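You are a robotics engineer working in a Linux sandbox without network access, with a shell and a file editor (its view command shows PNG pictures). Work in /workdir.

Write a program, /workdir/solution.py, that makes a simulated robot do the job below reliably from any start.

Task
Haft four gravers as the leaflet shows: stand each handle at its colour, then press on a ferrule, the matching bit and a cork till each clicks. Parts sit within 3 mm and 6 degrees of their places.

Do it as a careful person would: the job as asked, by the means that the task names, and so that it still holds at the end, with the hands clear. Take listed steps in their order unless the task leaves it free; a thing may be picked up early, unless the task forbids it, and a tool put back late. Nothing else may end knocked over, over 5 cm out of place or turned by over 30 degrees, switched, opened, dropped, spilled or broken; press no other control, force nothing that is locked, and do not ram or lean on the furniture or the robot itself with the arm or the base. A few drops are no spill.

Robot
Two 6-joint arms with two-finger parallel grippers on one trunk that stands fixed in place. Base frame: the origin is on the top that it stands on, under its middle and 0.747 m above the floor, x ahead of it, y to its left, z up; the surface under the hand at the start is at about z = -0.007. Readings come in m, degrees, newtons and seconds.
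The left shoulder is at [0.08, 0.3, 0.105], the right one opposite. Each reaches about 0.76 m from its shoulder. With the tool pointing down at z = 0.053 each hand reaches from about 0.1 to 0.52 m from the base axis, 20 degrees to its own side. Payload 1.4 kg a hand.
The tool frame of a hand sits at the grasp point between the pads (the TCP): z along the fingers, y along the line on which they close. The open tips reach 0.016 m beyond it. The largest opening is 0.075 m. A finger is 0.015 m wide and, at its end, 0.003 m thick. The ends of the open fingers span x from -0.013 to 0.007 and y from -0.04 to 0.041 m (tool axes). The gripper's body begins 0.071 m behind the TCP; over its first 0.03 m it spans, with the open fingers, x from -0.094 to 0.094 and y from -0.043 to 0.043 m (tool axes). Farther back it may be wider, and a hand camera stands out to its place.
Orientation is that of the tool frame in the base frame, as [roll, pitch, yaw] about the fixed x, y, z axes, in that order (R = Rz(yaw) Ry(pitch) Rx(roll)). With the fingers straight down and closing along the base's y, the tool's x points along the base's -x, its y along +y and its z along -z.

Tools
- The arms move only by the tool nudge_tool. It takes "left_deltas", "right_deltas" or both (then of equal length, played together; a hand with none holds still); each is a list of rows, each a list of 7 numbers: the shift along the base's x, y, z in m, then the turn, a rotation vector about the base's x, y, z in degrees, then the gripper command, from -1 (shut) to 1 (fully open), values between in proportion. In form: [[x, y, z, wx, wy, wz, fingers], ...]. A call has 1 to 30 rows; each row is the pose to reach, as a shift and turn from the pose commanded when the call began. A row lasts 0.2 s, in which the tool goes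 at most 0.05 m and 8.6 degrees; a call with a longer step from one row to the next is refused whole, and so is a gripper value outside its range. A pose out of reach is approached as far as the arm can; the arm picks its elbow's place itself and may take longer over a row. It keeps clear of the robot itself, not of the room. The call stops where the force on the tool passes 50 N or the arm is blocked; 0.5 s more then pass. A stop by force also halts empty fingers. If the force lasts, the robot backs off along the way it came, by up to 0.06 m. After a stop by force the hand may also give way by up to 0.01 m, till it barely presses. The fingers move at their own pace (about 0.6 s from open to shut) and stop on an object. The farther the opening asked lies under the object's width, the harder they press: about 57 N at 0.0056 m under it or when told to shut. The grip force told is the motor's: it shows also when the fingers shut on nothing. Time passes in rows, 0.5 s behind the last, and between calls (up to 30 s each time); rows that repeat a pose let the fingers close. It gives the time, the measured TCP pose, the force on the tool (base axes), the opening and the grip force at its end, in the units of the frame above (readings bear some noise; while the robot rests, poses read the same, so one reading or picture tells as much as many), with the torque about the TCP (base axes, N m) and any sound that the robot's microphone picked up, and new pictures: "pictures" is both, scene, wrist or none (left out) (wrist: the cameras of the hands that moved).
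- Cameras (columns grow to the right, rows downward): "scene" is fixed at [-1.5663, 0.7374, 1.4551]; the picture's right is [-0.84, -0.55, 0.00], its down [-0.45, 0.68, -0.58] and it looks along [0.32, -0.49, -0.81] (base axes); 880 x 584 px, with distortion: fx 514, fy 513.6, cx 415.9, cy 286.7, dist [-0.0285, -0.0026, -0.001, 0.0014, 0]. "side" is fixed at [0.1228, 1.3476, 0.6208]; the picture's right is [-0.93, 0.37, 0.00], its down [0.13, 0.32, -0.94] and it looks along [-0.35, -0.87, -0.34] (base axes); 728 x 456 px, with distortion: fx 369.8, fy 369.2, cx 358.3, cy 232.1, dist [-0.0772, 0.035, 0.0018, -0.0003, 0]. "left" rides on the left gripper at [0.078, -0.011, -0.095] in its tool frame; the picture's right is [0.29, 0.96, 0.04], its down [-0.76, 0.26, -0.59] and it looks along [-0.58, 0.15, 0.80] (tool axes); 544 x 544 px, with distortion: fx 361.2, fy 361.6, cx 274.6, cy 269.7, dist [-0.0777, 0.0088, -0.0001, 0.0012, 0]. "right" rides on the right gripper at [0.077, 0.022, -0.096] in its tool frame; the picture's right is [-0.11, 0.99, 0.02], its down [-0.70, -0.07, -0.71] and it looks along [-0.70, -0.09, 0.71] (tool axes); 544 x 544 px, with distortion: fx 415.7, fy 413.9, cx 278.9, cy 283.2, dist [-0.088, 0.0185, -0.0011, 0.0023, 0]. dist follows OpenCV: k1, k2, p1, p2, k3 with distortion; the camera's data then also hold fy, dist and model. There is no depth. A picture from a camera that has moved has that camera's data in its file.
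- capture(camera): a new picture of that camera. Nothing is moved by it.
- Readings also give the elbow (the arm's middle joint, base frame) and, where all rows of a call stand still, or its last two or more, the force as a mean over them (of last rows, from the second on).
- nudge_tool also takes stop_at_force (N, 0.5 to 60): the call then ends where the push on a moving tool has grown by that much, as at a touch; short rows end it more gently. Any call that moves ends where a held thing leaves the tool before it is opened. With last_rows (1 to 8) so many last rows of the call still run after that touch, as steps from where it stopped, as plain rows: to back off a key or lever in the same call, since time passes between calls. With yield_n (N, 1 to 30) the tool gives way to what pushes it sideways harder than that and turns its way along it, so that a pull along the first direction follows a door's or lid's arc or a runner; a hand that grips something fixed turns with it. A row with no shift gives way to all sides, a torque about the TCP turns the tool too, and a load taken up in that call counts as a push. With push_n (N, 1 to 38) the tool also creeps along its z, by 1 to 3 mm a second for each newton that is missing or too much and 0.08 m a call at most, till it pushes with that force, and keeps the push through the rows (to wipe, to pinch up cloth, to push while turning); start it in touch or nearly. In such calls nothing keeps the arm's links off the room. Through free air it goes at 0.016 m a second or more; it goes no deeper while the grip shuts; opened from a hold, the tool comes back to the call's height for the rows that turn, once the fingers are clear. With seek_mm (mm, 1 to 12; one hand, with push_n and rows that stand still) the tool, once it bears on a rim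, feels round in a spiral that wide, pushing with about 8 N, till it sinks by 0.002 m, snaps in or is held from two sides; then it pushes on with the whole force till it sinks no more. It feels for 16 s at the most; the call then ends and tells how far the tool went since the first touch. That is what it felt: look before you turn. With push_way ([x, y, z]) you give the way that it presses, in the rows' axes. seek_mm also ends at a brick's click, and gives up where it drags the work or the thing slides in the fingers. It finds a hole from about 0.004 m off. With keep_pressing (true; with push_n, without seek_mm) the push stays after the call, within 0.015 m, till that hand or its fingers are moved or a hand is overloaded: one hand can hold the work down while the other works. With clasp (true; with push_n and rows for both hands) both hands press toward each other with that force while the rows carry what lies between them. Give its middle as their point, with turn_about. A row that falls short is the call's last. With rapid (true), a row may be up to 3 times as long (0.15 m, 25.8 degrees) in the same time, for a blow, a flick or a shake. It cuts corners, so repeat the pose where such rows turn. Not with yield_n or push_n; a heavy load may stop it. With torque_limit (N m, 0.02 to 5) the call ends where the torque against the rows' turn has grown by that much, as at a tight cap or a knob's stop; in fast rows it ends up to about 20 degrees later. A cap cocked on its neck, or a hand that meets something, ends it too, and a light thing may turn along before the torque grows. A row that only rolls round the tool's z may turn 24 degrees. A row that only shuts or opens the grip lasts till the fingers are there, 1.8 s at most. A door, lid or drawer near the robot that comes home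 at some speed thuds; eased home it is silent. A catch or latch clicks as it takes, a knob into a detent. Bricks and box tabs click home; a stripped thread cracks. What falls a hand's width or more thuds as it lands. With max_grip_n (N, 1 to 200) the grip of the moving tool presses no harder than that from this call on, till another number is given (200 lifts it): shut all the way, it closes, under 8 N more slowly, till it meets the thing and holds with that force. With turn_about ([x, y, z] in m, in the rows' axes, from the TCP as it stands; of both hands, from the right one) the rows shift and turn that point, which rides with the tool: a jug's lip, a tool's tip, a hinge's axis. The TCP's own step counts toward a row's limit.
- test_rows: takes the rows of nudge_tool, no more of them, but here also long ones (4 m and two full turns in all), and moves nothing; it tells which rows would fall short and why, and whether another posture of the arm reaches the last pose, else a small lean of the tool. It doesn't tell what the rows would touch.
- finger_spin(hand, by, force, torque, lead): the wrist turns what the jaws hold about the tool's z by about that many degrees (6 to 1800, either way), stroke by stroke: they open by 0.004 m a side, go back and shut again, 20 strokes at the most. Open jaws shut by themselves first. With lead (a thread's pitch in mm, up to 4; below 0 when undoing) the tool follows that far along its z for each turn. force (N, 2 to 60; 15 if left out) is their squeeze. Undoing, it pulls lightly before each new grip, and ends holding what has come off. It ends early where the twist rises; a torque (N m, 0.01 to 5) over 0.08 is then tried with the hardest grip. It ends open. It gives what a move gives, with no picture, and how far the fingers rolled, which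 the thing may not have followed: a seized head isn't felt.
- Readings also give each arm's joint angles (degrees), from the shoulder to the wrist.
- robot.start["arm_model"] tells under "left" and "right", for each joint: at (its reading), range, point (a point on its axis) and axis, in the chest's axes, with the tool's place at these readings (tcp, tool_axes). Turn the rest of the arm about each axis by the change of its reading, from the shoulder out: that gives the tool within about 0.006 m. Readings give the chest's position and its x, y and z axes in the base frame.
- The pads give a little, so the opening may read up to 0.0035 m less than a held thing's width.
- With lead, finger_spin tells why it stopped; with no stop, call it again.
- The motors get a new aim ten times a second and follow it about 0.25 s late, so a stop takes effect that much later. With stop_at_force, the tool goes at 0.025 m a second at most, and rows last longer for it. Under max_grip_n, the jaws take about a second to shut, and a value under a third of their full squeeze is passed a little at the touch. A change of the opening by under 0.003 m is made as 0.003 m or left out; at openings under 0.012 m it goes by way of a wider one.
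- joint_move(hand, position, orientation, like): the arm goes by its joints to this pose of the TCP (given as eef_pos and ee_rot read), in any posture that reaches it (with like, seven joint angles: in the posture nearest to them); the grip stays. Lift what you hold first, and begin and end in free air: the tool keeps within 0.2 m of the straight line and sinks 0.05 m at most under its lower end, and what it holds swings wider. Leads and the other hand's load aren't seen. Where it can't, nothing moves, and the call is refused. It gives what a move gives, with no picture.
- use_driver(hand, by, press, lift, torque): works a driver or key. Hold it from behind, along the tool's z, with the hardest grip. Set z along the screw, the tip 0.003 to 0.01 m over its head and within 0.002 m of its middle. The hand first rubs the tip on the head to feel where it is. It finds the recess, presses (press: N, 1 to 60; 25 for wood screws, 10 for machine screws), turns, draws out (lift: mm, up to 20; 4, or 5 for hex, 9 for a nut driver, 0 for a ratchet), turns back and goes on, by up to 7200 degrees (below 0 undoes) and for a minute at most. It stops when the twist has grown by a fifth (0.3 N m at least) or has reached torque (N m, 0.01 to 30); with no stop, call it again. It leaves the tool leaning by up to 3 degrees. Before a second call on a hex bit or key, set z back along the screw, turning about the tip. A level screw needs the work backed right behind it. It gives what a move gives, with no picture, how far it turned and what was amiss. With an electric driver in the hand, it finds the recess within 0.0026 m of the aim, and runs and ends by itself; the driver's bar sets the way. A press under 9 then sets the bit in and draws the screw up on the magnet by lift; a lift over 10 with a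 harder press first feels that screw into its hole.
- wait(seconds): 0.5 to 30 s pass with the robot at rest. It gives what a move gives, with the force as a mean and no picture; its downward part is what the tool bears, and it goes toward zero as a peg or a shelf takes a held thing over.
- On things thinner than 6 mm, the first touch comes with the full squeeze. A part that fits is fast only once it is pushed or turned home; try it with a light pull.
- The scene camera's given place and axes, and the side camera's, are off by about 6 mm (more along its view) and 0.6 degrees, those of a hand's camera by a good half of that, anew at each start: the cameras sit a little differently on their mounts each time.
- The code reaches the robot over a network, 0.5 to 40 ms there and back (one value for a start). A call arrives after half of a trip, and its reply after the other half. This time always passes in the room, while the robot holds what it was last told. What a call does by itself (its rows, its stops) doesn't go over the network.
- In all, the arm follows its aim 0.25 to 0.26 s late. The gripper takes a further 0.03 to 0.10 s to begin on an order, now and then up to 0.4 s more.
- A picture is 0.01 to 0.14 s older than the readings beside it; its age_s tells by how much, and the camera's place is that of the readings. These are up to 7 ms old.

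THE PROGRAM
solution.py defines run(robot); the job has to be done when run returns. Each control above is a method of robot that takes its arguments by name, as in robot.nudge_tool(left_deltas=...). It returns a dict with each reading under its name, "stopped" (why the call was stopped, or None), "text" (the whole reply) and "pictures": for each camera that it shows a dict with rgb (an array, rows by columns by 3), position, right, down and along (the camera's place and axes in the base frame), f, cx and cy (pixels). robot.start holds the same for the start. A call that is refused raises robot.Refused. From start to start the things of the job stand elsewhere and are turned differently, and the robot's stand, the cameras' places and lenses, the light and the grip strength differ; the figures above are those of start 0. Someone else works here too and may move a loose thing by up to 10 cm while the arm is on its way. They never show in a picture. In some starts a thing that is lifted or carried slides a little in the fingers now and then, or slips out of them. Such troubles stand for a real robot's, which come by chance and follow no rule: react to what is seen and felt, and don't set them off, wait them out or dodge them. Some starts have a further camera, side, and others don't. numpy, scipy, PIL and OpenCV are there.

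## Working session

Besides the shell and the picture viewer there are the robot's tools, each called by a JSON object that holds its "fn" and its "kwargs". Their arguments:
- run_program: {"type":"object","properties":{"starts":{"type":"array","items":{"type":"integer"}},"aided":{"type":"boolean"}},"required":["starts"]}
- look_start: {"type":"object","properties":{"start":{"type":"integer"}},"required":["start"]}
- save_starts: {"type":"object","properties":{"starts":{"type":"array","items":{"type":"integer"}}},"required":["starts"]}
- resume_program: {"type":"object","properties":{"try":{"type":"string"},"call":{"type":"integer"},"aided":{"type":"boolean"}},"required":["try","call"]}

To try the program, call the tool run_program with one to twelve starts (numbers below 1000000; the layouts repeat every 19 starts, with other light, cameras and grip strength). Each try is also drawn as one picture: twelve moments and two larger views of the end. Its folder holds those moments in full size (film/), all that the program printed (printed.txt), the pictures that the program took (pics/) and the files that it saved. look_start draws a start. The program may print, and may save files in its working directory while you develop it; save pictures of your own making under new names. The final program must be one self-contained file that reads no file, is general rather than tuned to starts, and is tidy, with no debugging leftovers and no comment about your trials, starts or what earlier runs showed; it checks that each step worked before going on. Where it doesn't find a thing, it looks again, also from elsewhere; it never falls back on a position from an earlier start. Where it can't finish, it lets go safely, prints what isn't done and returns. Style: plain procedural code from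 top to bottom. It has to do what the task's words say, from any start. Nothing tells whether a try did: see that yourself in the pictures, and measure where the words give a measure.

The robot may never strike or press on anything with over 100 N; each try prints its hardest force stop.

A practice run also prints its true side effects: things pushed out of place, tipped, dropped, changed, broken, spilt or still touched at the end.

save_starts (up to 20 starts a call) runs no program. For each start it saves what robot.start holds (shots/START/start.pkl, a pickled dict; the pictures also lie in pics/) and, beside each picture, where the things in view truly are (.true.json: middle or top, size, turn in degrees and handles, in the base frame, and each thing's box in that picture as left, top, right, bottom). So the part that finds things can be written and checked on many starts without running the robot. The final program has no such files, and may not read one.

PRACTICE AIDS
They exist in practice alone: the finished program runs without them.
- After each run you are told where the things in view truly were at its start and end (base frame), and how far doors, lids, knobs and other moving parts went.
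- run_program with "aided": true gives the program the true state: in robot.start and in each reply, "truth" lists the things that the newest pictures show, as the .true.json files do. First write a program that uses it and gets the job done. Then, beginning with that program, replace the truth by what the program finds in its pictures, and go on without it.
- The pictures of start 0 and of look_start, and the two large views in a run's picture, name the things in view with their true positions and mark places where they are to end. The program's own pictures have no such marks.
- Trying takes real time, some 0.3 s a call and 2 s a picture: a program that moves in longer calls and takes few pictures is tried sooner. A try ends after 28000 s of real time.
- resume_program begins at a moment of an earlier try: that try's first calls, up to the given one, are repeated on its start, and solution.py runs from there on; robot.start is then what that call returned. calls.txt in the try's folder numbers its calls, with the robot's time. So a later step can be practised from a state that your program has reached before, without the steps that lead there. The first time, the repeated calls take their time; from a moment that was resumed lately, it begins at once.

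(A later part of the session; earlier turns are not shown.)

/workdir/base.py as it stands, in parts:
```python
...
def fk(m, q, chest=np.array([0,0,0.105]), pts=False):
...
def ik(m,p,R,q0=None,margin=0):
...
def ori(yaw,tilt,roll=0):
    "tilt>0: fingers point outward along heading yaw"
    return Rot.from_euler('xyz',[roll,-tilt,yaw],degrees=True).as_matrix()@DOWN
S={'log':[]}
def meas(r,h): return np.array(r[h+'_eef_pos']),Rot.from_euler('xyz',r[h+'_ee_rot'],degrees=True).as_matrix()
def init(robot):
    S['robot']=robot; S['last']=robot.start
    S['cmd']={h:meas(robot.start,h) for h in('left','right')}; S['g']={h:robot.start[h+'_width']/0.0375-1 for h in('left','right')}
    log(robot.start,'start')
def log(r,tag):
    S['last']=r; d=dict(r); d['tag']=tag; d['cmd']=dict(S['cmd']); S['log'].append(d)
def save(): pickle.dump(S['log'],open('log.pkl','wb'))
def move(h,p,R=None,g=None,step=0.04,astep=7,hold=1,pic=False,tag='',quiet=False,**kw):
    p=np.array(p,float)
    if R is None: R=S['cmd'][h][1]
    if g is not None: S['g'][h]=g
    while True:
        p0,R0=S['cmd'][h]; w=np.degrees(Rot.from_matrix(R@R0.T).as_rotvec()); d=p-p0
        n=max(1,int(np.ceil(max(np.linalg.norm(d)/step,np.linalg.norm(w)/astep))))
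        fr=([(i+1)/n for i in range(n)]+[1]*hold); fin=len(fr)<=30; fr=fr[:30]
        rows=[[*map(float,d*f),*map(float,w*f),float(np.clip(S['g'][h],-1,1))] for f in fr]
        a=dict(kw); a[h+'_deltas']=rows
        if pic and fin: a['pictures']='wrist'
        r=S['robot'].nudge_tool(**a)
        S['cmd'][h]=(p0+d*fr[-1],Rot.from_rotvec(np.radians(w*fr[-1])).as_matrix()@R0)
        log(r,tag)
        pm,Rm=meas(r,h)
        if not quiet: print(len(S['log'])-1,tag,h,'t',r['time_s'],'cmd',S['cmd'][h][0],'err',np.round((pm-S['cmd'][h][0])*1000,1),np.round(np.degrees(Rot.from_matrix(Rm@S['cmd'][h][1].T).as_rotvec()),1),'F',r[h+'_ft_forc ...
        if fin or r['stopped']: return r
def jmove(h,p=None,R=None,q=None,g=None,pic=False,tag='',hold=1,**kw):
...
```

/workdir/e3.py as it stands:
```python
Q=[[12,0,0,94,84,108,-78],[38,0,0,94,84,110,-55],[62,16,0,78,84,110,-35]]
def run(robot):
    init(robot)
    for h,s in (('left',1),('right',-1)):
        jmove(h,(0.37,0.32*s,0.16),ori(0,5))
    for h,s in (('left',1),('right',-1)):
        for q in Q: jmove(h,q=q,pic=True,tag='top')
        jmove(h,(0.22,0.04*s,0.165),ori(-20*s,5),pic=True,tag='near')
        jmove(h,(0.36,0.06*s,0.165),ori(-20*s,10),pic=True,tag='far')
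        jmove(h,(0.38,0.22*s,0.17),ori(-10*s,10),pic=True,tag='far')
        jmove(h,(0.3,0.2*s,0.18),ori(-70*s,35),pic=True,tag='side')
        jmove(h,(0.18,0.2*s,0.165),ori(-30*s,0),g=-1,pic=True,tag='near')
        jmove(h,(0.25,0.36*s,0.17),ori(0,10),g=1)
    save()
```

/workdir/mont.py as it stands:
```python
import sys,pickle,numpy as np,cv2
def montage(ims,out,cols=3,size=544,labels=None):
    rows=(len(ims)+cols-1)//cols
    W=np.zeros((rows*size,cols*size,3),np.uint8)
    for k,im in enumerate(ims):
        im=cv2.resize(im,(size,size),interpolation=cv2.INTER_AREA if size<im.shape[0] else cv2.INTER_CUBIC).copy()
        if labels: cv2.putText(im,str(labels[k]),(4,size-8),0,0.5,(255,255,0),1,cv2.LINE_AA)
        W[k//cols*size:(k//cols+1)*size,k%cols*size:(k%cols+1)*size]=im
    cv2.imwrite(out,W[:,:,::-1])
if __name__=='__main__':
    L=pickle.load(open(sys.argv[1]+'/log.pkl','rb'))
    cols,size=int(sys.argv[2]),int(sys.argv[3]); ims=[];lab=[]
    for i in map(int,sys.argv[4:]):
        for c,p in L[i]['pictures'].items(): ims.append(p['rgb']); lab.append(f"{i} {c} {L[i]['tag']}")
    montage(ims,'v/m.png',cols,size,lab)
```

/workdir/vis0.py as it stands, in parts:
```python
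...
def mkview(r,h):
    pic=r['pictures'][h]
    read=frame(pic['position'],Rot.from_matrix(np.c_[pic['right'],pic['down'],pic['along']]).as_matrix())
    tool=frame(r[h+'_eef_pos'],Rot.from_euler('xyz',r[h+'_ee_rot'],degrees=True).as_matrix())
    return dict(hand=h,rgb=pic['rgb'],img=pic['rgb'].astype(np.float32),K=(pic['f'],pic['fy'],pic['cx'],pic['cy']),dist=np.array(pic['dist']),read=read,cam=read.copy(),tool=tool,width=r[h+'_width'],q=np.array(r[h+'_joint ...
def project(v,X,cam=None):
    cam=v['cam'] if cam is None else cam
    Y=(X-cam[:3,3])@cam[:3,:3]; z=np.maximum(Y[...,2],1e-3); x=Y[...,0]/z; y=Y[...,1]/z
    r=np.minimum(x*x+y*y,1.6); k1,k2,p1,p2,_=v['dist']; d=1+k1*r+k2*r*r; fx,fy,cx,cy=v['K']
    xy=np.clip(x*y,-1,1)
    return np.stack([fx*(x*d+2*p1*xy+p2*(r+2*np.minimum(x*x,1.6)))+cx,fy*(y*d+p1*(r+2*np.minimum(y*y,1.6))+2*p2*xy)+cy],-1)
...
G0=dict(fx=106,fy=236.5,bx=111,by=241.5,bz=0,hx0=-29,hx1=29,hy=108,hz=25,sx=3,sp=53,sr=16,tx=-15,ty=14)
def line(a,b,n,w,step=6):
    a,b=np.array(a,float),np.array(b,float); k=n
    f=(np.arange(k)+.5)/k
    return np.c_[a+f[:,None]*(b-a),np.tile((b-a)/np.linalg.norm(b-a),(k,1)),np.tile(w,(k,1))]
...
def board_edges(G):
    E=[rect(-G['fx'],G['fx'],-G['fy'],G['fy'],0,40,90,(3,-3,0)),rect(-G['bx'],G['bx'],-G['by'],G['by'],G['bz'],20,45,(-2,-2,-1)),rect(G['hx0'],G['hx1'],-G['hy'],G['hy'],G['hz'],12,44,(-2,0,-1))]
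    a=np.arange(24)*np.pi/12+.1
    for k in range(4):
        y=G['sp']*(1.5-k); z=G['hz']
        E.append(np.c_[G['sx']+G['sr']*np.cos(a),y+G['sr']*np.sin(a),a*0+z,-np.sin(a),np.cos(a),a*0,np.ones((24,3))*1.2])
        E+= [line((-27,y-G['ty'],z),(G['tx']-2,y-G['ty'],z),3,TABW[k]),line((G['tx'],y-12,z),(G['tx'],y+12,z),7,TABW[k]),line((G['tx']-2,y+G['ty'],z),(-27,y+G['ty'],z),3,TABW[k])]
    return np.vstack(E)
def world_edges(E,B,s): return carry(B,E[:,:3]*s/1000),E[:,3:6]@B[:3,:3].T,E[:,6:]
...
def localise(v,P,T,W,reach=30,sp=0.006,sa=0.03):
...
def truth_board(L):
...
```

View /workdir/v/m.png

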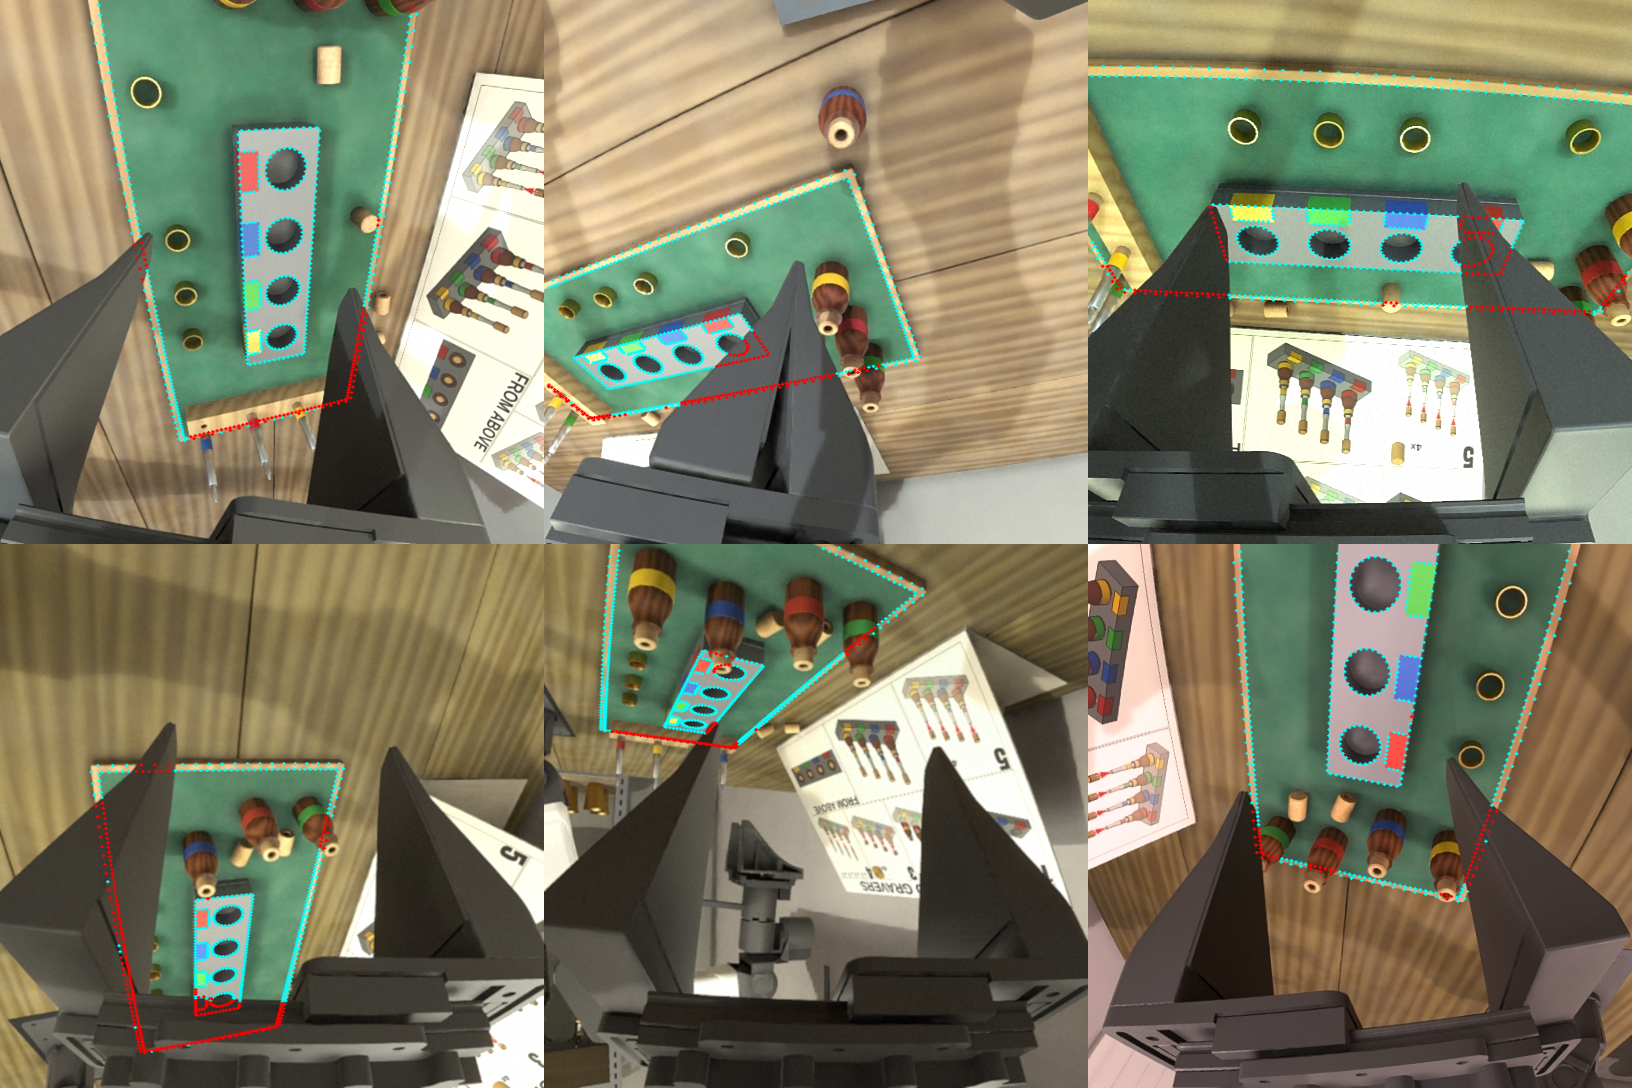

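```bash
cd /workdir; sed -i "s/^G0=.*/G0={'fx':105.43,'fy':235.94,'bx':111.04,'by':241.5,'bz':-0.64,'hx0':-29.31,'hx1':28.78,'hy':108.19,'hz':25.05,'sx':4.68,'sp':53.19,'sr':15.34,'tx':-15.45,'ty':14.59}/" vis0.py; cat > g3.py <<'E'
from vis0 import *
from base import fk,ik
np.set_printoptions(precision=1,suppress=True,linewidth=200)
for run in ('004_start0','003_start0','004_start13'):
    L=pickle.load(open(f'runs/{run}/log.pkl','rb')); B,s=truth_board(L); print(run)
    for i,r in enumerate(L):
        if i==0 or not r['pictures'] or i>23: continue
        h=list(r['pictures'])[0]; v=mkview(r,h); m=localise(v,*world_edges(board_edges(G0),B,s))
        if m is None or m['good'].sum()<150: continue
        M=dict(L[0]['arm_model'][h]); M['range']=[[-400,400]]*7
        T=v['cam']@np.linalg.inv(v['read'])@v['tool']
        q=ik(M,T[:3,3],T[:3,:3],v['q'])[0]; q0=ik(M,v['tool'][:3,3],v['tool'][:3,:3],v['q'])[0]
        J=[0,1,3,4,5,6]
        print(i,h[0],m['good'].sum(),'sd%.1f'%(np.sqrt(np.trace(m['cov'][:3,:3]))*1000),'tcp',(T-v['tool'])[:3,3]*1000,'rot',Rot.from_matrix(T[:3,:3]@v['tool'][:3,:3].T).as_rotvec(degrees=True),'dq',(q-q0)[J],'mv',np.round(v['q']-L[i-1][h+'_joint angles'])[J].astype(int),'q',np.round(v['q'][J]).astype(int))
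E
python3 g3.py | tr -s ' '
```

```text
004_start0
3 l 328 sd1.6 tcp [-4.5 5.2 1.2] rot [-0.8 0.2 0.1] dq [-1.4 -1.1 0.5 0.3 -0.9 -1.3] mv [ 15 -14 14 3 18 -75] q [ 12 1 93 83 107 -77]
4 l 536 sd0.7 tcp [-3.6 5.4 0.7] rot [-0.3 0.7 -0. ] dq [-0.8 -1. 0.7 0.5 -0.7 -0.8] mv [26 0 0 0 2 22] q [ 38 0 94 84 109 -55]
5 l 454 sd0.6 tcp [-1.2 6.4 -0.2] rot [0.3 0.9 0.1] dq [-0.6 -0.8 1. 0.3 -0.7 -0.6] mv [ 24 15 -15 0 0 20] q [ 62 16 78 84 110 -35]
6 l 476 sd0.6 tcp [-7.6 2.9 -0.3] rot [ 0.2 0.8 -0.4] dq [ 0.5 -0.9 1.3 0.3 -0.6 0.2] mv [ -6 -3 3 -1 -16 70] q [55 13 81 83 94 35]
7 l 380 sd0.5 tcp [-7.4 3.5 -0.4] rot [-0.1 0.8 -0.3] dq [ 0. -1.7 2.5 -0.4 -0.6 -0.2] mv [-18 14 -20 0 0 -17] q [38 27 61 82 94 18]
9 l 500 sd0.6 tcp [-5.3 4.2 -1.8] rot [-0.3 -0.2 -0.3] dq [-1. -1.4 1.4 0.3 -0.7 -1.3] mv [ -3 -29 29 -10 -30 -57] q [ 12 -14 107 68 61 -53]
10 l 434 sd0.9 tcp [-8.1 2.1 0.5] rot [-0.6 0.5 -0. ] dq [ 0.3 -1.6 1.1 0.6 -0.8 0.3] mv [26 -1 1 18 28 60] q [ 38 -15 108 86 89 7]
12 r 330 sd1.4 tcp [ 2.2 -1.5 -3.9] rot [ 1. -1.5 -2.7] dq [-0.8 0.1 0.6 -1.7 -0.6 2.1] mv [ 15 -14 14 3 18 -75] q [ 12 1 93 84 108 -78]
13 r 484 sd0.7 tcp [ 0.9 -1. -4.6] rot [ 1.2 -1.1 -2.6] dq [-0.6 -0.4 1.2 -1.7 -0.1 2.2] mv [26 0 1 0 2 23] q [ 38 1 94 84 109 -55]
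14 r 420 sd0.6 tcp [-0.2 -0.7 -5.9] rot [ 1.1 -0.7 -2.6] dq [-0.2 -0.5 1.8 -1.8 0.2 2.5] mv [ 24 15 -16 0 0 20] q [ 62 16 78 84 110 -35]
15 r 377 sd0.7 tcp [ 0.3 -2.6 -5.8] rot [ 0.1 -0.7 -2.4] dq [-0.2 -1.3 2.8 -1.9 0.7 2.2] mv [ -6 -2 2 -1 -16 70] q [56 13 80 83 93 35]
16 r 225 sd0.9 tcp [ 1.6 -1. -3.3] rot [ 0.6 -0.4 -2.5] dq [-0.4 -1. 2.2 -1.9 0.1 2. ] mv [-18 15 -21 0 0 -16] q [38 28 59 83 93 18]
18 r 464 sd0.8 tcp [ 1.1 0.8 -1.5] rot [ 0.9 1. -1.9] dq [-0.4 0.3 0.3 -0.7 -0.5 2.1] mv [ -2 -30 30 -10 -30 -57] q [ 12 -14 106 68 61 -53]
19 r 430 sd0.9 tcp [ 2.7 -2.5 -5. ] rot [ 0.5 -0.8 -2.8] dq [-1.5 -1. 1.7 -1.7 0.1 1.3] mv [26 0 2 18 28 60] q [ 38 -15 108 86 90 7]
003_start0
4 l 433 sd0.8 tcp [-8.9 2.6 -1.5] rot [-0.2 0. -0.4] dq [-0.7 -1.9 1.6 0.6 -0.6 -1. ] mv [-31 -32 45 -6 -39 -60] q [ 6 -18 104 69 74 -30]
5 l 444 sd0.6 tcp [-3.6 4.9 -0.6] rot [-0.5 -0.4 -0.1] dq [-1.3 -0.9 1.2 0. -0.7 -1.5] mv [ -5 20 3 -5 -13 -47] q [ 1 2 108 63 61 -77]
6 l 373 sd0.5 tcp [-2.9 4.2 -1.8] rot [-0.6 -0.6 -0. ] dq [-1.2 -0.6 1.3 -0.1 -0.7 -1.6] mv [ -4 0 6 -7 -15 -3] q [ -3 2 114 57 46 -79]
7 l 494 sd0.4 tcp [-3.2 6.3 -0.9] rot [-0.5 0. -0. ] dq [-1.3 -1. 1.3 0. -0.7 -1.3] mv [19 0 -8 6 25 17] q [ 16 2 106 63 72 -62]
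8 l 347 sd0.6 tcp [-7.4 4.2 -0.2] rot [-0.6 0.4 -0.2] dq [-0.6 -1.7 1.6 0.3 -0.8 -0.7] mv [ 7 -4 -3 7 15 46] q [ 23 -2 103 70 87 -16]
9 l 363 sd0.4 tcp [-6.4 3.9 0.4] rot [-0.4 0.9 -0. ] dq [-0.2 -1.2 1.4 0.2 -0.9 -0.2] mv [21 10 7 -8 3 31] q [ 44 8 110 61 90 14]
10 l 325 sd0.4 tcp [-6.7 4.6 -2.6] rot [ 0.1 0.8 -0.4] dq [ 0.1 -1. 1.4 0.2 -0.6 -0.1] mv [ 3 -16 20 -22 6 2] q [ 47 -7 130 39 95 16]
11 l 209 sd0.4 tcp [-7. 0.9 0.8] rot [-0.5 0.6 -0.4] dq [ 0.2 -1.2 1.6 -0.2 -0.8 -0.1] mv [-11 33 -44 28 -5 19] q [36 26 86 67 90 36]
12 l 213 sd0.4 tcp [-6.9 3.5 -1.5] rot [-0.1 1.2 -0.1] dq [-0.1 -0.9 1.8 0. -0.9 -0.1] mv [ 1 6 -10 -7 8 1] q [38 32 76 61 99 37]
13 l 370 sd0.5 tcp [-8.3 1.8 -1. ] rot [-0.3 1. -0.3] dq [ 0.3 -1.1 1.5 0.3 -0.8 0.2] mv [ 2 -25 12 13 0 2] q [40 7 87 74 99 38]
16 r 475 sd0.6 tcp [ 2.5 0.6 -0.9] rot [ 0.8 1. -2. ] dq [-0.1 0.6 -0.3 -0.6 -0.5 2.3] mv [ 0 3 2 7 -23 -52] q [ -8 -3 102 78 56 -88]
17 r 428 sd0.6 tcp [ 2.8 1.4 -0.5] rot [ 0.8 1.4 -1.4] dq [ 0.2 0.8 -0.5 -0.5 -0.5 2.4] mv [ -7 0 12 -3 -15 -11] q [-16 -3 113 75 41 -98]
18 r 343 sd0.8 tcp [ 2.6 -0.2 0.9] rot [ 1.2 1.6 -1.6] dq [-0.3 0.9 -1. 0.1 -0.6 2.3] mv [ 5 8 -6 -19 0 24] q [-10 5 107 57 41 -75]
19 r 375 sd1.3 tcp [ 2.5 0.1 -1. ] rot [ 1. 0.7 -2.3] dq [-0.4 0.5 -0.1 -0.7 -0.6 2.4] mv [ 10 4 -24 20 20 6] q [ -1 9 83 77 61 -68]
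20 r 331 sd0.9 tcp [ 1.8 0.3 -3. ] rot [ 0.7 -0.1 -2.7] dq [-0.4 -0.1 0.9 -1.4 -0.3 2.4] mv [ 23 18 -19 5 21 21] q [ 23 27 64 82 82 -47]
004_start13
4 l 377 sd1.2 tcp [-6.9 -8.5 0.2] rot [-2.6 -0.5 -2.9] dq [ 1.6 -2.6 1.9 -1.6 -1.8 -1.3] mv [26 -1 1 0 2 22] q [ 38 0 94 83 109 -56]
5 l 473 sd0.7 tcp [ -9. -11.1 -1.7] rot [-2. 0.4 -2.9] dq [ 1.9 -1.1 1.3 -2.1 -1.4 -1. ] mv [ 24 16 -16 0 0 20] q [ 62 15 79 84 110 -35]
9 l 494 sd0.8 tcp [-2.7 -2.2 7.3] rot [-1.7 -5.3 -3.4] dq [-0.3 -4. 2.4 -2.1 -1.9 -3.7] mv [ -3 -29 30 -10 -30 -57] q [ 12 -15 107 68 61 -53]
10 l 164 sd3.4 tcp [-10.4 6.2 -0.6] rot [-1. -3.3 0.1] dq [ 1.5 -5.4 3.3 -1.1 1.3 1.6] mv [26 -1 1 18 28 60] q [ 37 -15 108 86 89 7]
12 r 399 sd1.1 tcp [-1.8 -0.3 -1.4] rot [ 2.3 1.1 -0.9] dq [-1.3 0.5 -1.1 1.1 -2.5 -0.4] mv [ 15 -14 14 2 18 -75] q [ 12 0 94 84 108 -78]
13 r 450 sd0.7 tcp [-3.2 -2.6 -2.7] rot [ 1.2 2.1 -0.8] dq [-1.3 0.2 -0.3 1. -2.3 -0.4] mv [26 0 0 0 2 22] q [ 38 0 94 84 109 -55]
14 r 352 sd0.6 tcp [-3.1 -5.9 -4.4] rot [-0.3 2.6 -0.8] dq [-1. -0.1 0.6 0.8 -2.1 -0.2] mv [ 24 15 -15 0 0 20] q [ 62 15 79 84 110 -35]
15 r 458 sd0.6 tcp [-4.1 -3.7 -0.6] rot [-0.2 2.2 -0.5] dq [-0.7 0. 0.4 1. -1.7 -0.1] mv [ -6 -2 2 -1 -16 70] q [56 13 81 83 94 34]
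16 r 151 sd1.6 tcp [-3.1 -2.3 -0.2] rot [ 0.9 2. -0.3] dq [-0.8 0.1 -0.1 1. -2. -0.2] mv [-18 14 -21 0 0 -16] q [38 28 60 83 93 18]
18 r 376 sd0.6 tcp [-2.6 -1.3 1.9] rot [2. 1.6 0.4] dq [-1.9 0.8 -0.8 2.1 -2.9 -1.6] mv [ -2 -29 30 -10 -30 -57] q [ 12 -14 106 69 61 -53]
19 r 522 sd0.5 tcp [-2.4 -1.6 1.7] rot [ 1.3 1.9 -0.9] dq [-1.9 0. -0.2 0.9 -2.2 -1. ] mv [26 0 1 17 28 60] q [ 38 -15 108 86 89 7]
```

```bash
cd /workdir; cat > g4.py <<'E'
from vis0 import *
from base import fk,ik
np.set_printoptions(precision=2,suppress=True,linewidth=200)
J6=[0,1,3,4,5,6]
def basis(M,v,dirn):
    p,R,P,A=fk(M,v['q'],pts=True); P=P[J6];A=A[J6]; c=v['read'][:3,3]
    J=np.vstack([np.cross(A,c-P).T,A.T])
    tool=np.block([[R,np.cross(R.T,c-p).T],[np.zeros((3,3)),R]])
    I=np.eye(3); base=np.block([[I,np.cross(I,c-P[0]).T],[0*I,I]])
    coms=[(P[1]+P[2])/2,(P[2]+P[3])/2,P[4],P[5],p+R@[-0.03,0,-0.1]]; ms=[1.0,0.9,0.4,0.35,0.6]
    tau=np.array([sum(m*np.cross(x-P[j],[0,0,-9.8])@A[j] for k,(x,m) in enumerate(zip(coms,ms)) if k+1>=j) for j in range(6)])
    q=np.radians(v['q'][J6]-[30,10,90,70,90,0])
    return dict(off=(J,0.015),tool=(tool,np.r_[[.004]*3,[.04]*3]),base=(base,np.r_[[.003]*3,[.005]*3]),sag=(J*tau,0.004),play=(J*dirn,0.003),gain=(J*q,0.01),scale=(np.r_[c-[.3,0,0],0,0,0][:,None],0.005))
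for runs in (('004_start0','003_start0'),('004_start13',),('004_start1',)):
  D={'left':[],'right':[]}
  for run in runs:
    L=pickle.load(open(f'runs/{run}/log.pkl','rb')); B,s=truth_board(L)
    for i,r in enumerate(L):
        if i==0 or not r['pictures'] or i>23: continue
        h=list(r['pictures'])[0]; v=mkview(r,h); m=localise(v,*world_edges(board_edges(G0),B,s),sp=.02,sa=.08)
        if m is None or m['good'].sum()<200: continue
        y=np.r_[(v['cam']-v['read'])[:3,3],Rot.from_matrix(v['cam'][:3,:3]@v['read'][:3,:3].T).as_rotvec()]
        D[h].append((basis(L[0]['arm_model'][h],v,np.clip((v['q']-L[i-1][h+'_joint angles'])[J6],-1,1)),y,m['cov']))
  for h in D:
    for keys in (['off','tool','base'],['off','tool','base','sag','scale'],['off','tool','base','sag','scale','play'],['off','tool','base','sag','scale','gain']):
        X=[np.hstack([b[k][0]*b[k][1] for k in keys]) for b,y,C in D[h]]; n=X[0].shape[1]
        W=[np.linalg.inv(C+np.diag([.0003**2]*3+[.001**2]*3)) for b,y,C in D[h]]; Y=[y for b,y,C in D[h]]
        sol=lambda ks: np.linalg.solve(np.eye(n)+sum(X[k].T@W[k]@X[k] for k in ks),sum(X[k].T@W[k]@Y[k] for k in ks))
        loo=np.array([Y[i]-X[i]@sol([k for k in range(len(X)) if k!=i]) for i in range(len(X))])
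        print(runs[0],h,len(X),keys[-1],'LOO rms',np.sqrt((loo**2).mean(0))*np.r_[[1000]*3,[57.3]*3])
        if keys[-1]=='play': print('   ',np.round(sol(range(len(X))),1))
E
python3 g4.py | tr -s ' '
```

```text
004_start0 left 17 base LOO rms [0.62 0.62 0.39 0.16 0.17 0.13]
004_start0 left 17 scale LOO rms [0.5 0.46 0.34 0.11 0.11 0.13]
004_start0 left 17 play LOO rms [0.3 0.31 0.28 0.09 0.09 0.05]
 [-0.8 -0.6 -0.3 0.3 -1.4 -0.2 1.2 0.2 -0.3 -0. 0.1 0.3 -0.4 -0.6 -0.8 0.5 -1.2 0.3 0. 0.2 0.5 1.3 1.2 0. 0.6 -0.8 -0.2 -0.1 -0.3 -0.6 -0.3]
004_start0 left 17 gain LOO rms [0.48 0.43 0.32 0.11 0.1 0.14]
004_start0 right 12 base LOO rms [0.61 0.6 0.74 0.18 0.15 0.17]
004_start0 right 12 scale LOO rms [0.57 0.58 0.65 0.14 0.11 0.16]
004_start0 right 12 play LOO rms [0.5 0.27 0.57 0.11 0.11 0.05]
 [ 0.4 0. -0.2 -0.4 -0.4 0.4 -0.7 -0.3 0.8 -0. -0.1 1.2 0.6 -1.8 -0.8 -0.5 -2.9 0.1 0. 0.2 0.4 0.9 1.2 0.1 0.2 -1. -0.1 -0.1 -0.3 -0.5 -0.2]
004_start0 right 12 gain LOO rms [0.57 0.64 0.59 0.11 0.1 0.16]
004_start13 left 4 base LOO rms [ 4.13 25.72 4.43 0.69 0.97 0.41]
004_start13 left 4 scale LOO rms [ 4.05 24.31 4.56 0.71 1.52 0.68]
004_start13 left 4 play LOO rms [ 3.39 23.93 2.65 0.94 1.95 0.63]
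 [ 1. -5.2 1. -0.8 0.1 -1. -4.3 5.1 1.1 0.2 -1.1 0.5 -7.1 2.4 -1.8 2. -0.7 -0.3 0. 1.7 0.7 -2.3 0.7 -0.3 1.8 -1. 1. 0.7 2.4 -1.4 3. ]
004_start13 left 4 gain LOO rms [ 3.76 23.43 2.4 0.48 1.47 1.11]
004_start13 right 6 base LOO rms [0.97 0.89 0.53 0.35 0.13 0.16]
004_start13 right 6 scale LOO rms [1.11 0.79 0.52 0.28 0.14 0.17]
004_start13 right 6 play LOO rms [0.86 0.73 1.11 0.38 0.25 0.1 ]
 [-0.3 0.1 0.6 0.4 -3. 0.1 -0. 0.1 -0.8 -0.1 -0.1 0.2 1.7 -1.8 0.2 -1. -2.3 -0.1 0. 0.3 0.3 -0.1 0.3 0. 0.2 -1.1 -0.1 -0.2 -0.6 -0.6 -0.1]
004_start13 right 6 gain LOO rms [1.14 0.7 0.63 0.28 0.13 0.23]
004_start1 left 3 base LOO rms [2.62 2.86 1.41 0.25 0.38 0.26]
004_start1 left 3 scale LOO rms [3.62 3.67 1.22 0.37 0.48 0.21]
004_start1 left 3 play LOO rms [2.97 2.89 1.75 0.57 0.47 0.21]
 [-1.1 1.1 0.5 2.1 -0.3 -0.3 -0.2 1. -0.8 0.1 -0. 0.3 2. 0.1 1.4 -0.4 0.7 0.4 0. -0.3 0.7 0.3 -0.2 -0. 0.2 -1. 0.2 0.5 -0.3 0.8 -0.3]
004_start1 left 3 gain LOO rms [3.29 3.31 1.36 0.45 0.41 0.16]
004_start1 right 7 base LOO rms [0.54 0.61 0.62 0.27 0.11 0.13]
004_start1 right 7 scale LOO rms [0.58 0.65 0.58 0.23 0.06 0.12]
004_start1 right 7 play LOO rms [0.44 0.92 0.81 0.18 0.11 0.04]
 [-0.1 0.1 0.1 -1.6 -0.6 0.1 0.3 -0.5 -0.3 -0. -0. 0.3 -1.4 -0.3 -0.9 -0.8 -2.7 -0. 0. 0.1 0.2 0.2 0.3 0. 0.4 -0.8 -0.3 -0.4 -0.7 -0.7 -0.3]
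004_start1 right 7 gain LOO rms [0.46 0.89 0.46 0.29 0.1 0.12]
```

```bash
cd /workdir
cat > g5.py <<'E'
from vis0 import *
L=pickle.load(open('runs/003_start0/log.pkl','rb')); B,s=truth_board(L)
def lv(i):
    v=mkview(L[i],list(L[i]['pictures'])[0]); localise(v,*world_edges(board_edges(G0),B,s)); return v
out=[]
for i,p,w in ((6,(.342,.188,.0045),20),(6,(.394,.196,.0045),20),(18,(.442,-.207,.0045),12),(18,(.399,-.194,.007),12),(17,(.347,-.202,.007),12),(16,(.297,-.231,.0045),12)):
    v=lv(i); p=np.array(p); d=p-v['cam'][:3,3]; e=np.array([d[1],-d[0],0]); e/=np.linalg.norm(e)
    a,z=np.meshgrid(np.arange(-w,w,.125),np.arange(100,-8,-.125))
    im=cv2.remap(v['rgb'],project(v,p+a[...,None]*e/1000+z[...,None]*[0,0,.001]).astype(np.float32),None,cv2.INTER_CUBIC)
    for k in range(0,100,5): cv2.line(im,(0,(100-k)*8),(12,(100-k)*8),(255,255,0)); cv2.putText(im,str(k),(14,(100-k)*8+4),0,.35,(255,0,255))
    out.append(im); print(np.degrees(np.arctan2(-d[2]-.05,np.hypot(*d[:2]))))
cv2.imwrite('v/m.png',np.hstack(out)[:,:,::-1])
E
python3 g5.py
```

```text
15.953720158652485
15.40023093714958
19.370546361344886
19.54191438024821
19.37745602312412
39.78219272815977
```

View /workdir/v/m.png

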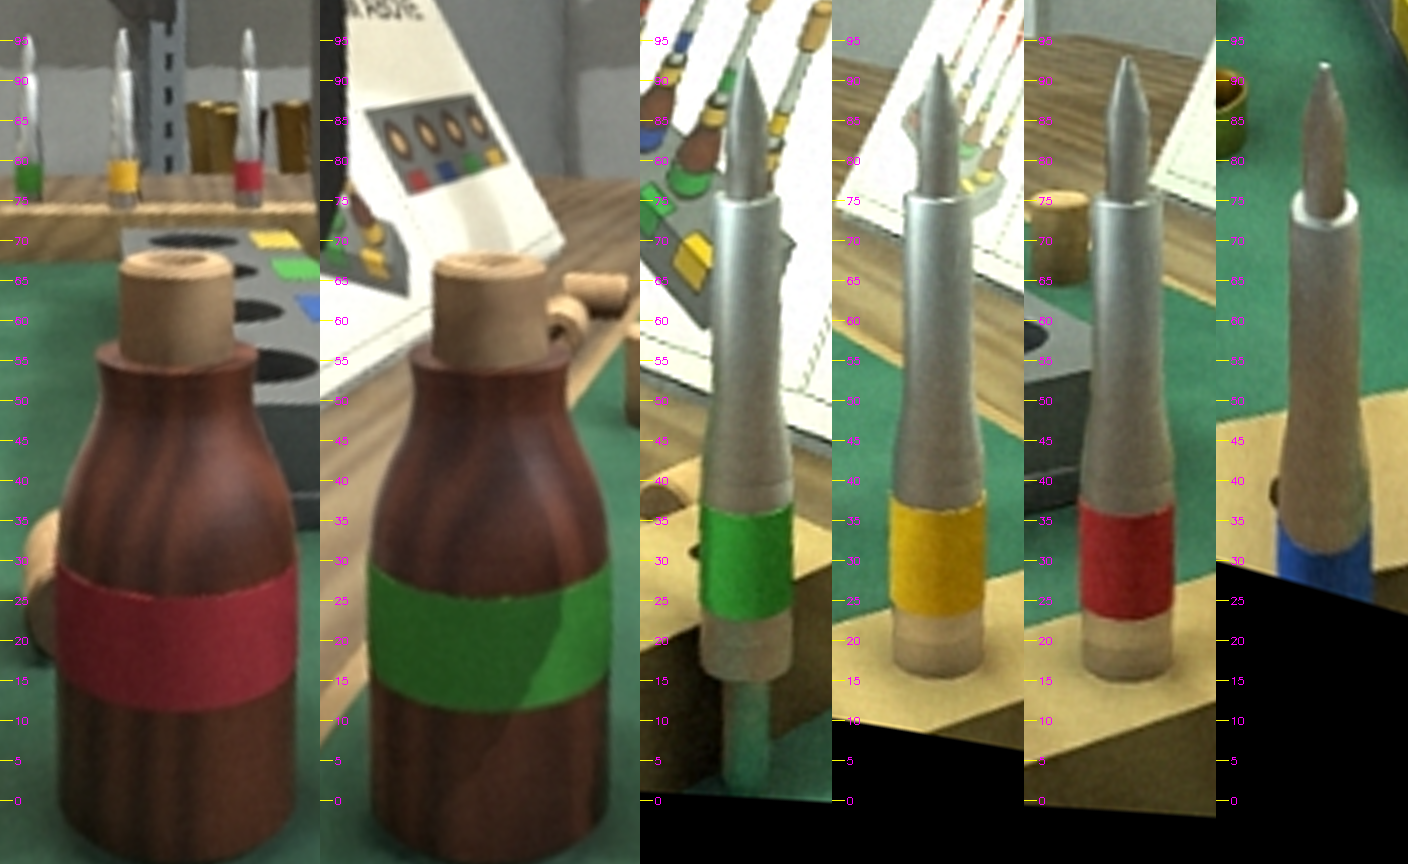

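```bash
cd /workdir; sed -i "s/^        print(len(S\['log'\])-1,tag,h,'t'/        say(len(S['log'])-1,tag,h,'t'/; s/if not quiet: print(/if not quiet: say(/" base.py; cat >> base.py <<'E'
def say(*a): print(*a,file=open('say.txt','a'))
E
cat > e4.py <<'E'
def run(robot):
    init(robot)
    for h,s in (('left',1),('right',-1)):
        jmove(h,(0.37,0.32*s,0.16),ori(0,5))
    def both(tag):
        r=robot.nudge_tool(left_deltas=[[0]*6+[S['g']['left']]],right_deltas=[[0]*6+[S['g']['right']]],pictures='wrist'); log(r,tag)
    jmove('left',(0.33,0.12,0.21),ori(-80,40))
    for y,t,g in ((0,10,1),(0,10,-.6),(90,0,1),(90,0,-.6),(45,30,-.6),(-40,0,-.6)):
        jmove('right',(0.30,-0.09,0.13),ori(y,t),g=g); both('shape')
    jmove('right',(0.25,-0.36,0.17),ori(0,10))
    r=robot.capture(camera='left'); say(r.keys(),r['text'])
    h='left'; p=np.array([0.33,0.03,0.13]); R=ori(-45,25)
    jmove(h,p,R,pic=True)
    for ax in (2,0,1):
        for d in [-2,-4,-6,-8,-10,-8,-6,-4,-2,0,2,4,6,8,10,6,0]:
            move(h,p+np.eye(3)[ax]*d/1000,tag='step')
    for k in range(3):
        log(robot.wait(seconds=2),'wait'); say(S['last']['left_eef_pos'])
    r=robot.joint_move(hand='left',position=list(p),orientation=list(Rot.from_matrix(R).as_euler('xyz',degrees=True))); log(r,'jm'); say(r['text'])
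    for d in [-10,0,10,0]: move(h,p+np.eye(3)[0]*d/1000,tag='step')
    say(robot.test_rows(left_deltas=[[0,0,0.3,0,0,0,1]]))
    save()
E
cat base.py e4.py > solution.py
```

```text
(no output)
```

{"fn": "run_program", "kwargs": {"starts": [0], "aided": true}}

```text
start 0: the program ran to its end; ended at 87 s after 78 calls; force stops 0; side effects: none; picture: runs/005_start0/film.png
truly, at the start (base frame, m): red banded handle middle [0.342, 0.188, 0.038], turned -81.0 degrees; blue banded handle middle [0.159, 0.216, 0.027], turned 36.0 degrees; green banded handle middle [0.394, 0.196, 0.038], turned -81.0 degrees; yellow banded handle middle [0.289, 0.18, 0.038], turned -81.0 degrees; brass ferrule middle [0.241, 0.111, 0.01], turned -129.0 degrees; red banded bit middle [0.347, -0.202, 0.054], turned -81.0 degrees; cork guard middle [0.362, 0.144, 0.012], turned -168.0 degrees; brass ferrule middle [0.264, 0.008, 0.01], turned -81.0 degrees; blue banded bit middle [0.297, -0.231, 0.051], turned 72.0 degrees; cork guard middle [0.422, 0.032, 0.016], turned -81.0 degrees; brass ferrule middle [0.272, -0.045, 0.01], turned -81.0 degrees; green banded bit middle [0.442, -0.207, 0.051], turned 108.0 degrees; cork guard middle [0.485, -0.072, 0.001], turned -76.0 degrees; yellow banded bit middle [0.399, -0.194, 0.054], turned -81.0 degrees; cork guard middle [0.492, -0.125, 0.001], turned -166.0 degrees; graver parts board middle [0.344, -0.007, 0.009], turned -81.0 degrees
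truly, at the end (base frame, m): red banded handle middle [0.342, 0.188, 0.038], turned -81.0 degrees; blue banded handle middle [0.159, 0.216, 0.027], turned 36.0 degrees; green banded handle middle [0.394, 0.196, 0.038], turned -81.0 degrees; yellow banded handle middle [0.289, 0.18, 0.038], turned -81.0 degrees; brass ferrule middle [0.241, 0.111, 0.01], turned -129.0 degrees; red banded bit middle [0.347, -0.202, 0.054], turned -81.0 degrees; cork guard middle [0.362, 0.144, 0.012], turned -168.0 degrees; brass ferrule middle [0.264, 0.008, 0.01], turned -81.0 degrees; blue banded bit middle [0.297, -0.231, 0.051], turned 72.0 degrees; cork guard middle [0.422, 0.032, 0.016], turned -81.0 degrees; brass ferrule middle [0.272, -0.045, 0.01], turned -81.0 degrees; green banded bit middle [0.442, -0.207, 0.051], turned 108.0 degrees; cork guard middle [0.485, -0.072, 0.001], turned -76.0 degrees; brass ferrule middle [0.28, -0.097, 0.01], turned -81.0 degrees; yellow banded bit middle [0.399, -0.194, 0.054], turned -81.0 degrees; cork guard middle [0.492, -0.125, 0.001], turned -166.0 degrees
```

```bash
cd /workdir; grep -vE '^[0-9]+ |^left_|^right_|^chest' runs/005_start0/say.txt | cut -c1-700; python3 - <<'E'
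from base import *
from mont import montage
L=pickle.load(open('runs/005_start0/log.pkl','rb')); M=L[0]['arm_model']['left']
ims=[r['pictures']['left']['rgb'][::-1,::-1] for r in L if r['tag']=='shape']; montage(ims,'v/m.png',3,544)
J=[0,1,3,4,5,6]
np.set_printoptions(precision=2)
for r in [r for r in L if r['tag'] in('step','jm')][:34]+[r for r in L if r['tag'] in('step','jm')][-5:]:
    qc=ik(M,*r['cmd']['left'],r['left_joint angles'])[0]; q=ik(M,*meas(r,'left'),r['left_joint angles'])[0]
    print(((r['cmd']['left'][0]-[.33,.03,.13])*1000).round().astype(int),((np.array(r['left_eef_pos'])-[.33,.03,.13])*1000).round(1),((q-qc)[J]*100).round().astype(int))
E
```

```text
dict_keys(['stopped', 'text', 'taken', 'truth', 'pictures']) taken
[0.3276, 0.0343, 0.129]
[0.3276, 0.0343, 0.129]
[0.3276, 0.0343, 0.129]
time_s: 83.3
{'stopped': None, 'text': 'left hand would fall short: row 1 (row 1: joint 4 at its end (1 is at the shoulder); short by 0.164 m and 0.0 degrees; no clear posture reaches the last pose from here)', 'left hand would fall short': 'row 1 (row 1: joint 4 at its end (1 is at the shoulder); short by 0.164 m and 0.0 degrees; no clear posture reaches the last pose from here)', 'truth': [{'name': 'red banded handle', 'centre': [0.342, 0.188, 0.038], 'size': [0.03, 0.03, 0.068], 'yaw': -81.0, 'tilt': 0, 'foot_top_z': [0.005, 0.072]}, {'name': 'blue banded handle', 'centre': [0.159, 0.216, 0.027], 'size': [0.03, 0.03, 0.068], 'yaw': 36.0, 'tilt': 0, 'foot_top_z': [-0.007, 0.06]}, {'name': 'green banded
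[ 0  0 -2] [-0.3 -0.3  4. ] [-17 -44 -71  66 -57 -15]
[ 0  0 -4] [-1.1  0.3  0.3] [-15 -49 -32  51 -56 -13]
[ 0  0 -6] [-0.9  0.  -1.4] [-13 -51 -34  45 -56 -12]
[ 0  0 -8] [-0.7 -0.1 -2.6] [-15 -56 -44  50 -56 -13]
[  0   0 -10] [-0.7  0.  -4.7] [-16 -49 -52  61 -57 -14]
[ 0  0 -8] [-0.8  0.  -4.7] [-15 -50  -6  16 -56 -13]
[ 0  0 -6] [-0.8  0.  -4.6] [-15 -49  36 -27 -56 -13]
[ 0  0 -4] [-0.6 -0.2 -3.7] [-15 -42  53 -51 -56 -13]
[ 0  0 -2] [-0.3  0.  -2.2] [-20 -41  63 -62 -59 -18]
[0 0 0] [-0.4 -0.4 -0.6] [-14 -45  80 -85 -56 -13]
[0 0 2] [-0.4 -0.1  1.1] [-18 -41  80 -78 -58 -16]
[0 0 4] [-0.6  0.   2.8] [-17 -46  92 -86 -57 -15]
[0 0 6] [-0.5 -0.1  5. ] [-17 -53  98 -95 -57 -15]
[0 0 8] [-0.7 -0.1  6.2] [ -15  -48  107 -100  -56  -13]
[ 0  0 10] [-0.6  0.   8.4] [-17 -48 103 -95 -57 -15]
[0 0 6] [-0.5  0.1  8.3] [-19 -44  11  -6 -58 -17]
[0 0 0] [ 0.1 -0.7  6.3] [-17 -40 -81  61 -57 -15]
[-2  0  0] [-2.1  0.   3.9] [-23 -19 -61  60 -60 -20]
[-4  0  0] [-4.2  0.7  0.6] [-30  13 -36  53 -63 -27]
[-6  0  0] [-7.   0.6 -2.5] [-20  48 -18  50 -63 -27]
[-8  0  0] [-8.2  0.2 -3.3] [-25  75 -34  49 -66 -32]
[-10   0   0] [-10.8   0.6  -4.3] [-23  78 -19  50 -65 -29]
[-8  0  0] [-10.6   0.8  -4.4] [ -4  47  19  43 -57 -12]
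[-6  0  0] [-9.8  1.2 -4.5] [  6  22  50  37 -49   6]
[-4  0  0] [-9.2  1.6 -4.3] [ 19  -5  78  37 -39  27]
[-2  0  0] [-7.7  1.4 -2.8] [ 28 -38  89  28 -31  44]
[0 0 0] [-4.8  1.9 -0.5] [ 18 -68  83  25 -16  53]
[2 0 0] [-3.7  1.7 -0.8] [ 30 -79 103  16 -11  64]
[4 0 0] [0.4 1.8 0.8] [ 10 -75  70  16  -9  45]
[6 0 0] [ 1.3  2.7 -0.8] [ 16 -89 118   1   4  51]
[8 0 0] [ 4.1  1.9 -0.2] [ 21 -82 101  -9  20  65]
[10  0  0] [6.1 2.2 0. ] [ 17 -87 103  -6  14  51]
[6 0 0] [4.9 1.  0.1] [  3 -33  37  -4  10  20]
[0 0 0] [ 1.9  0.  -1.3] [-26  57 -46  19 -17 -14]
[0 0 0] [-2.4  4.3 -1. ] [-27 -68  94  14 -21 -24]
[-10   0   0] [-10.3   0.4  -4.5] [-22  71  -1  20 -55 -28]
[0 0 0] [-4.1  0.8 -0.3] [ 26 -67  84  -7 -11  42]
[10  0  0] [ 7.3  1.8 -0.8] [ 13 -80 118 -48  22  48]
[0 0 0] [ 2.8 -1.3 -1.2] [-16  64 -49 -15  -3  -6]
```

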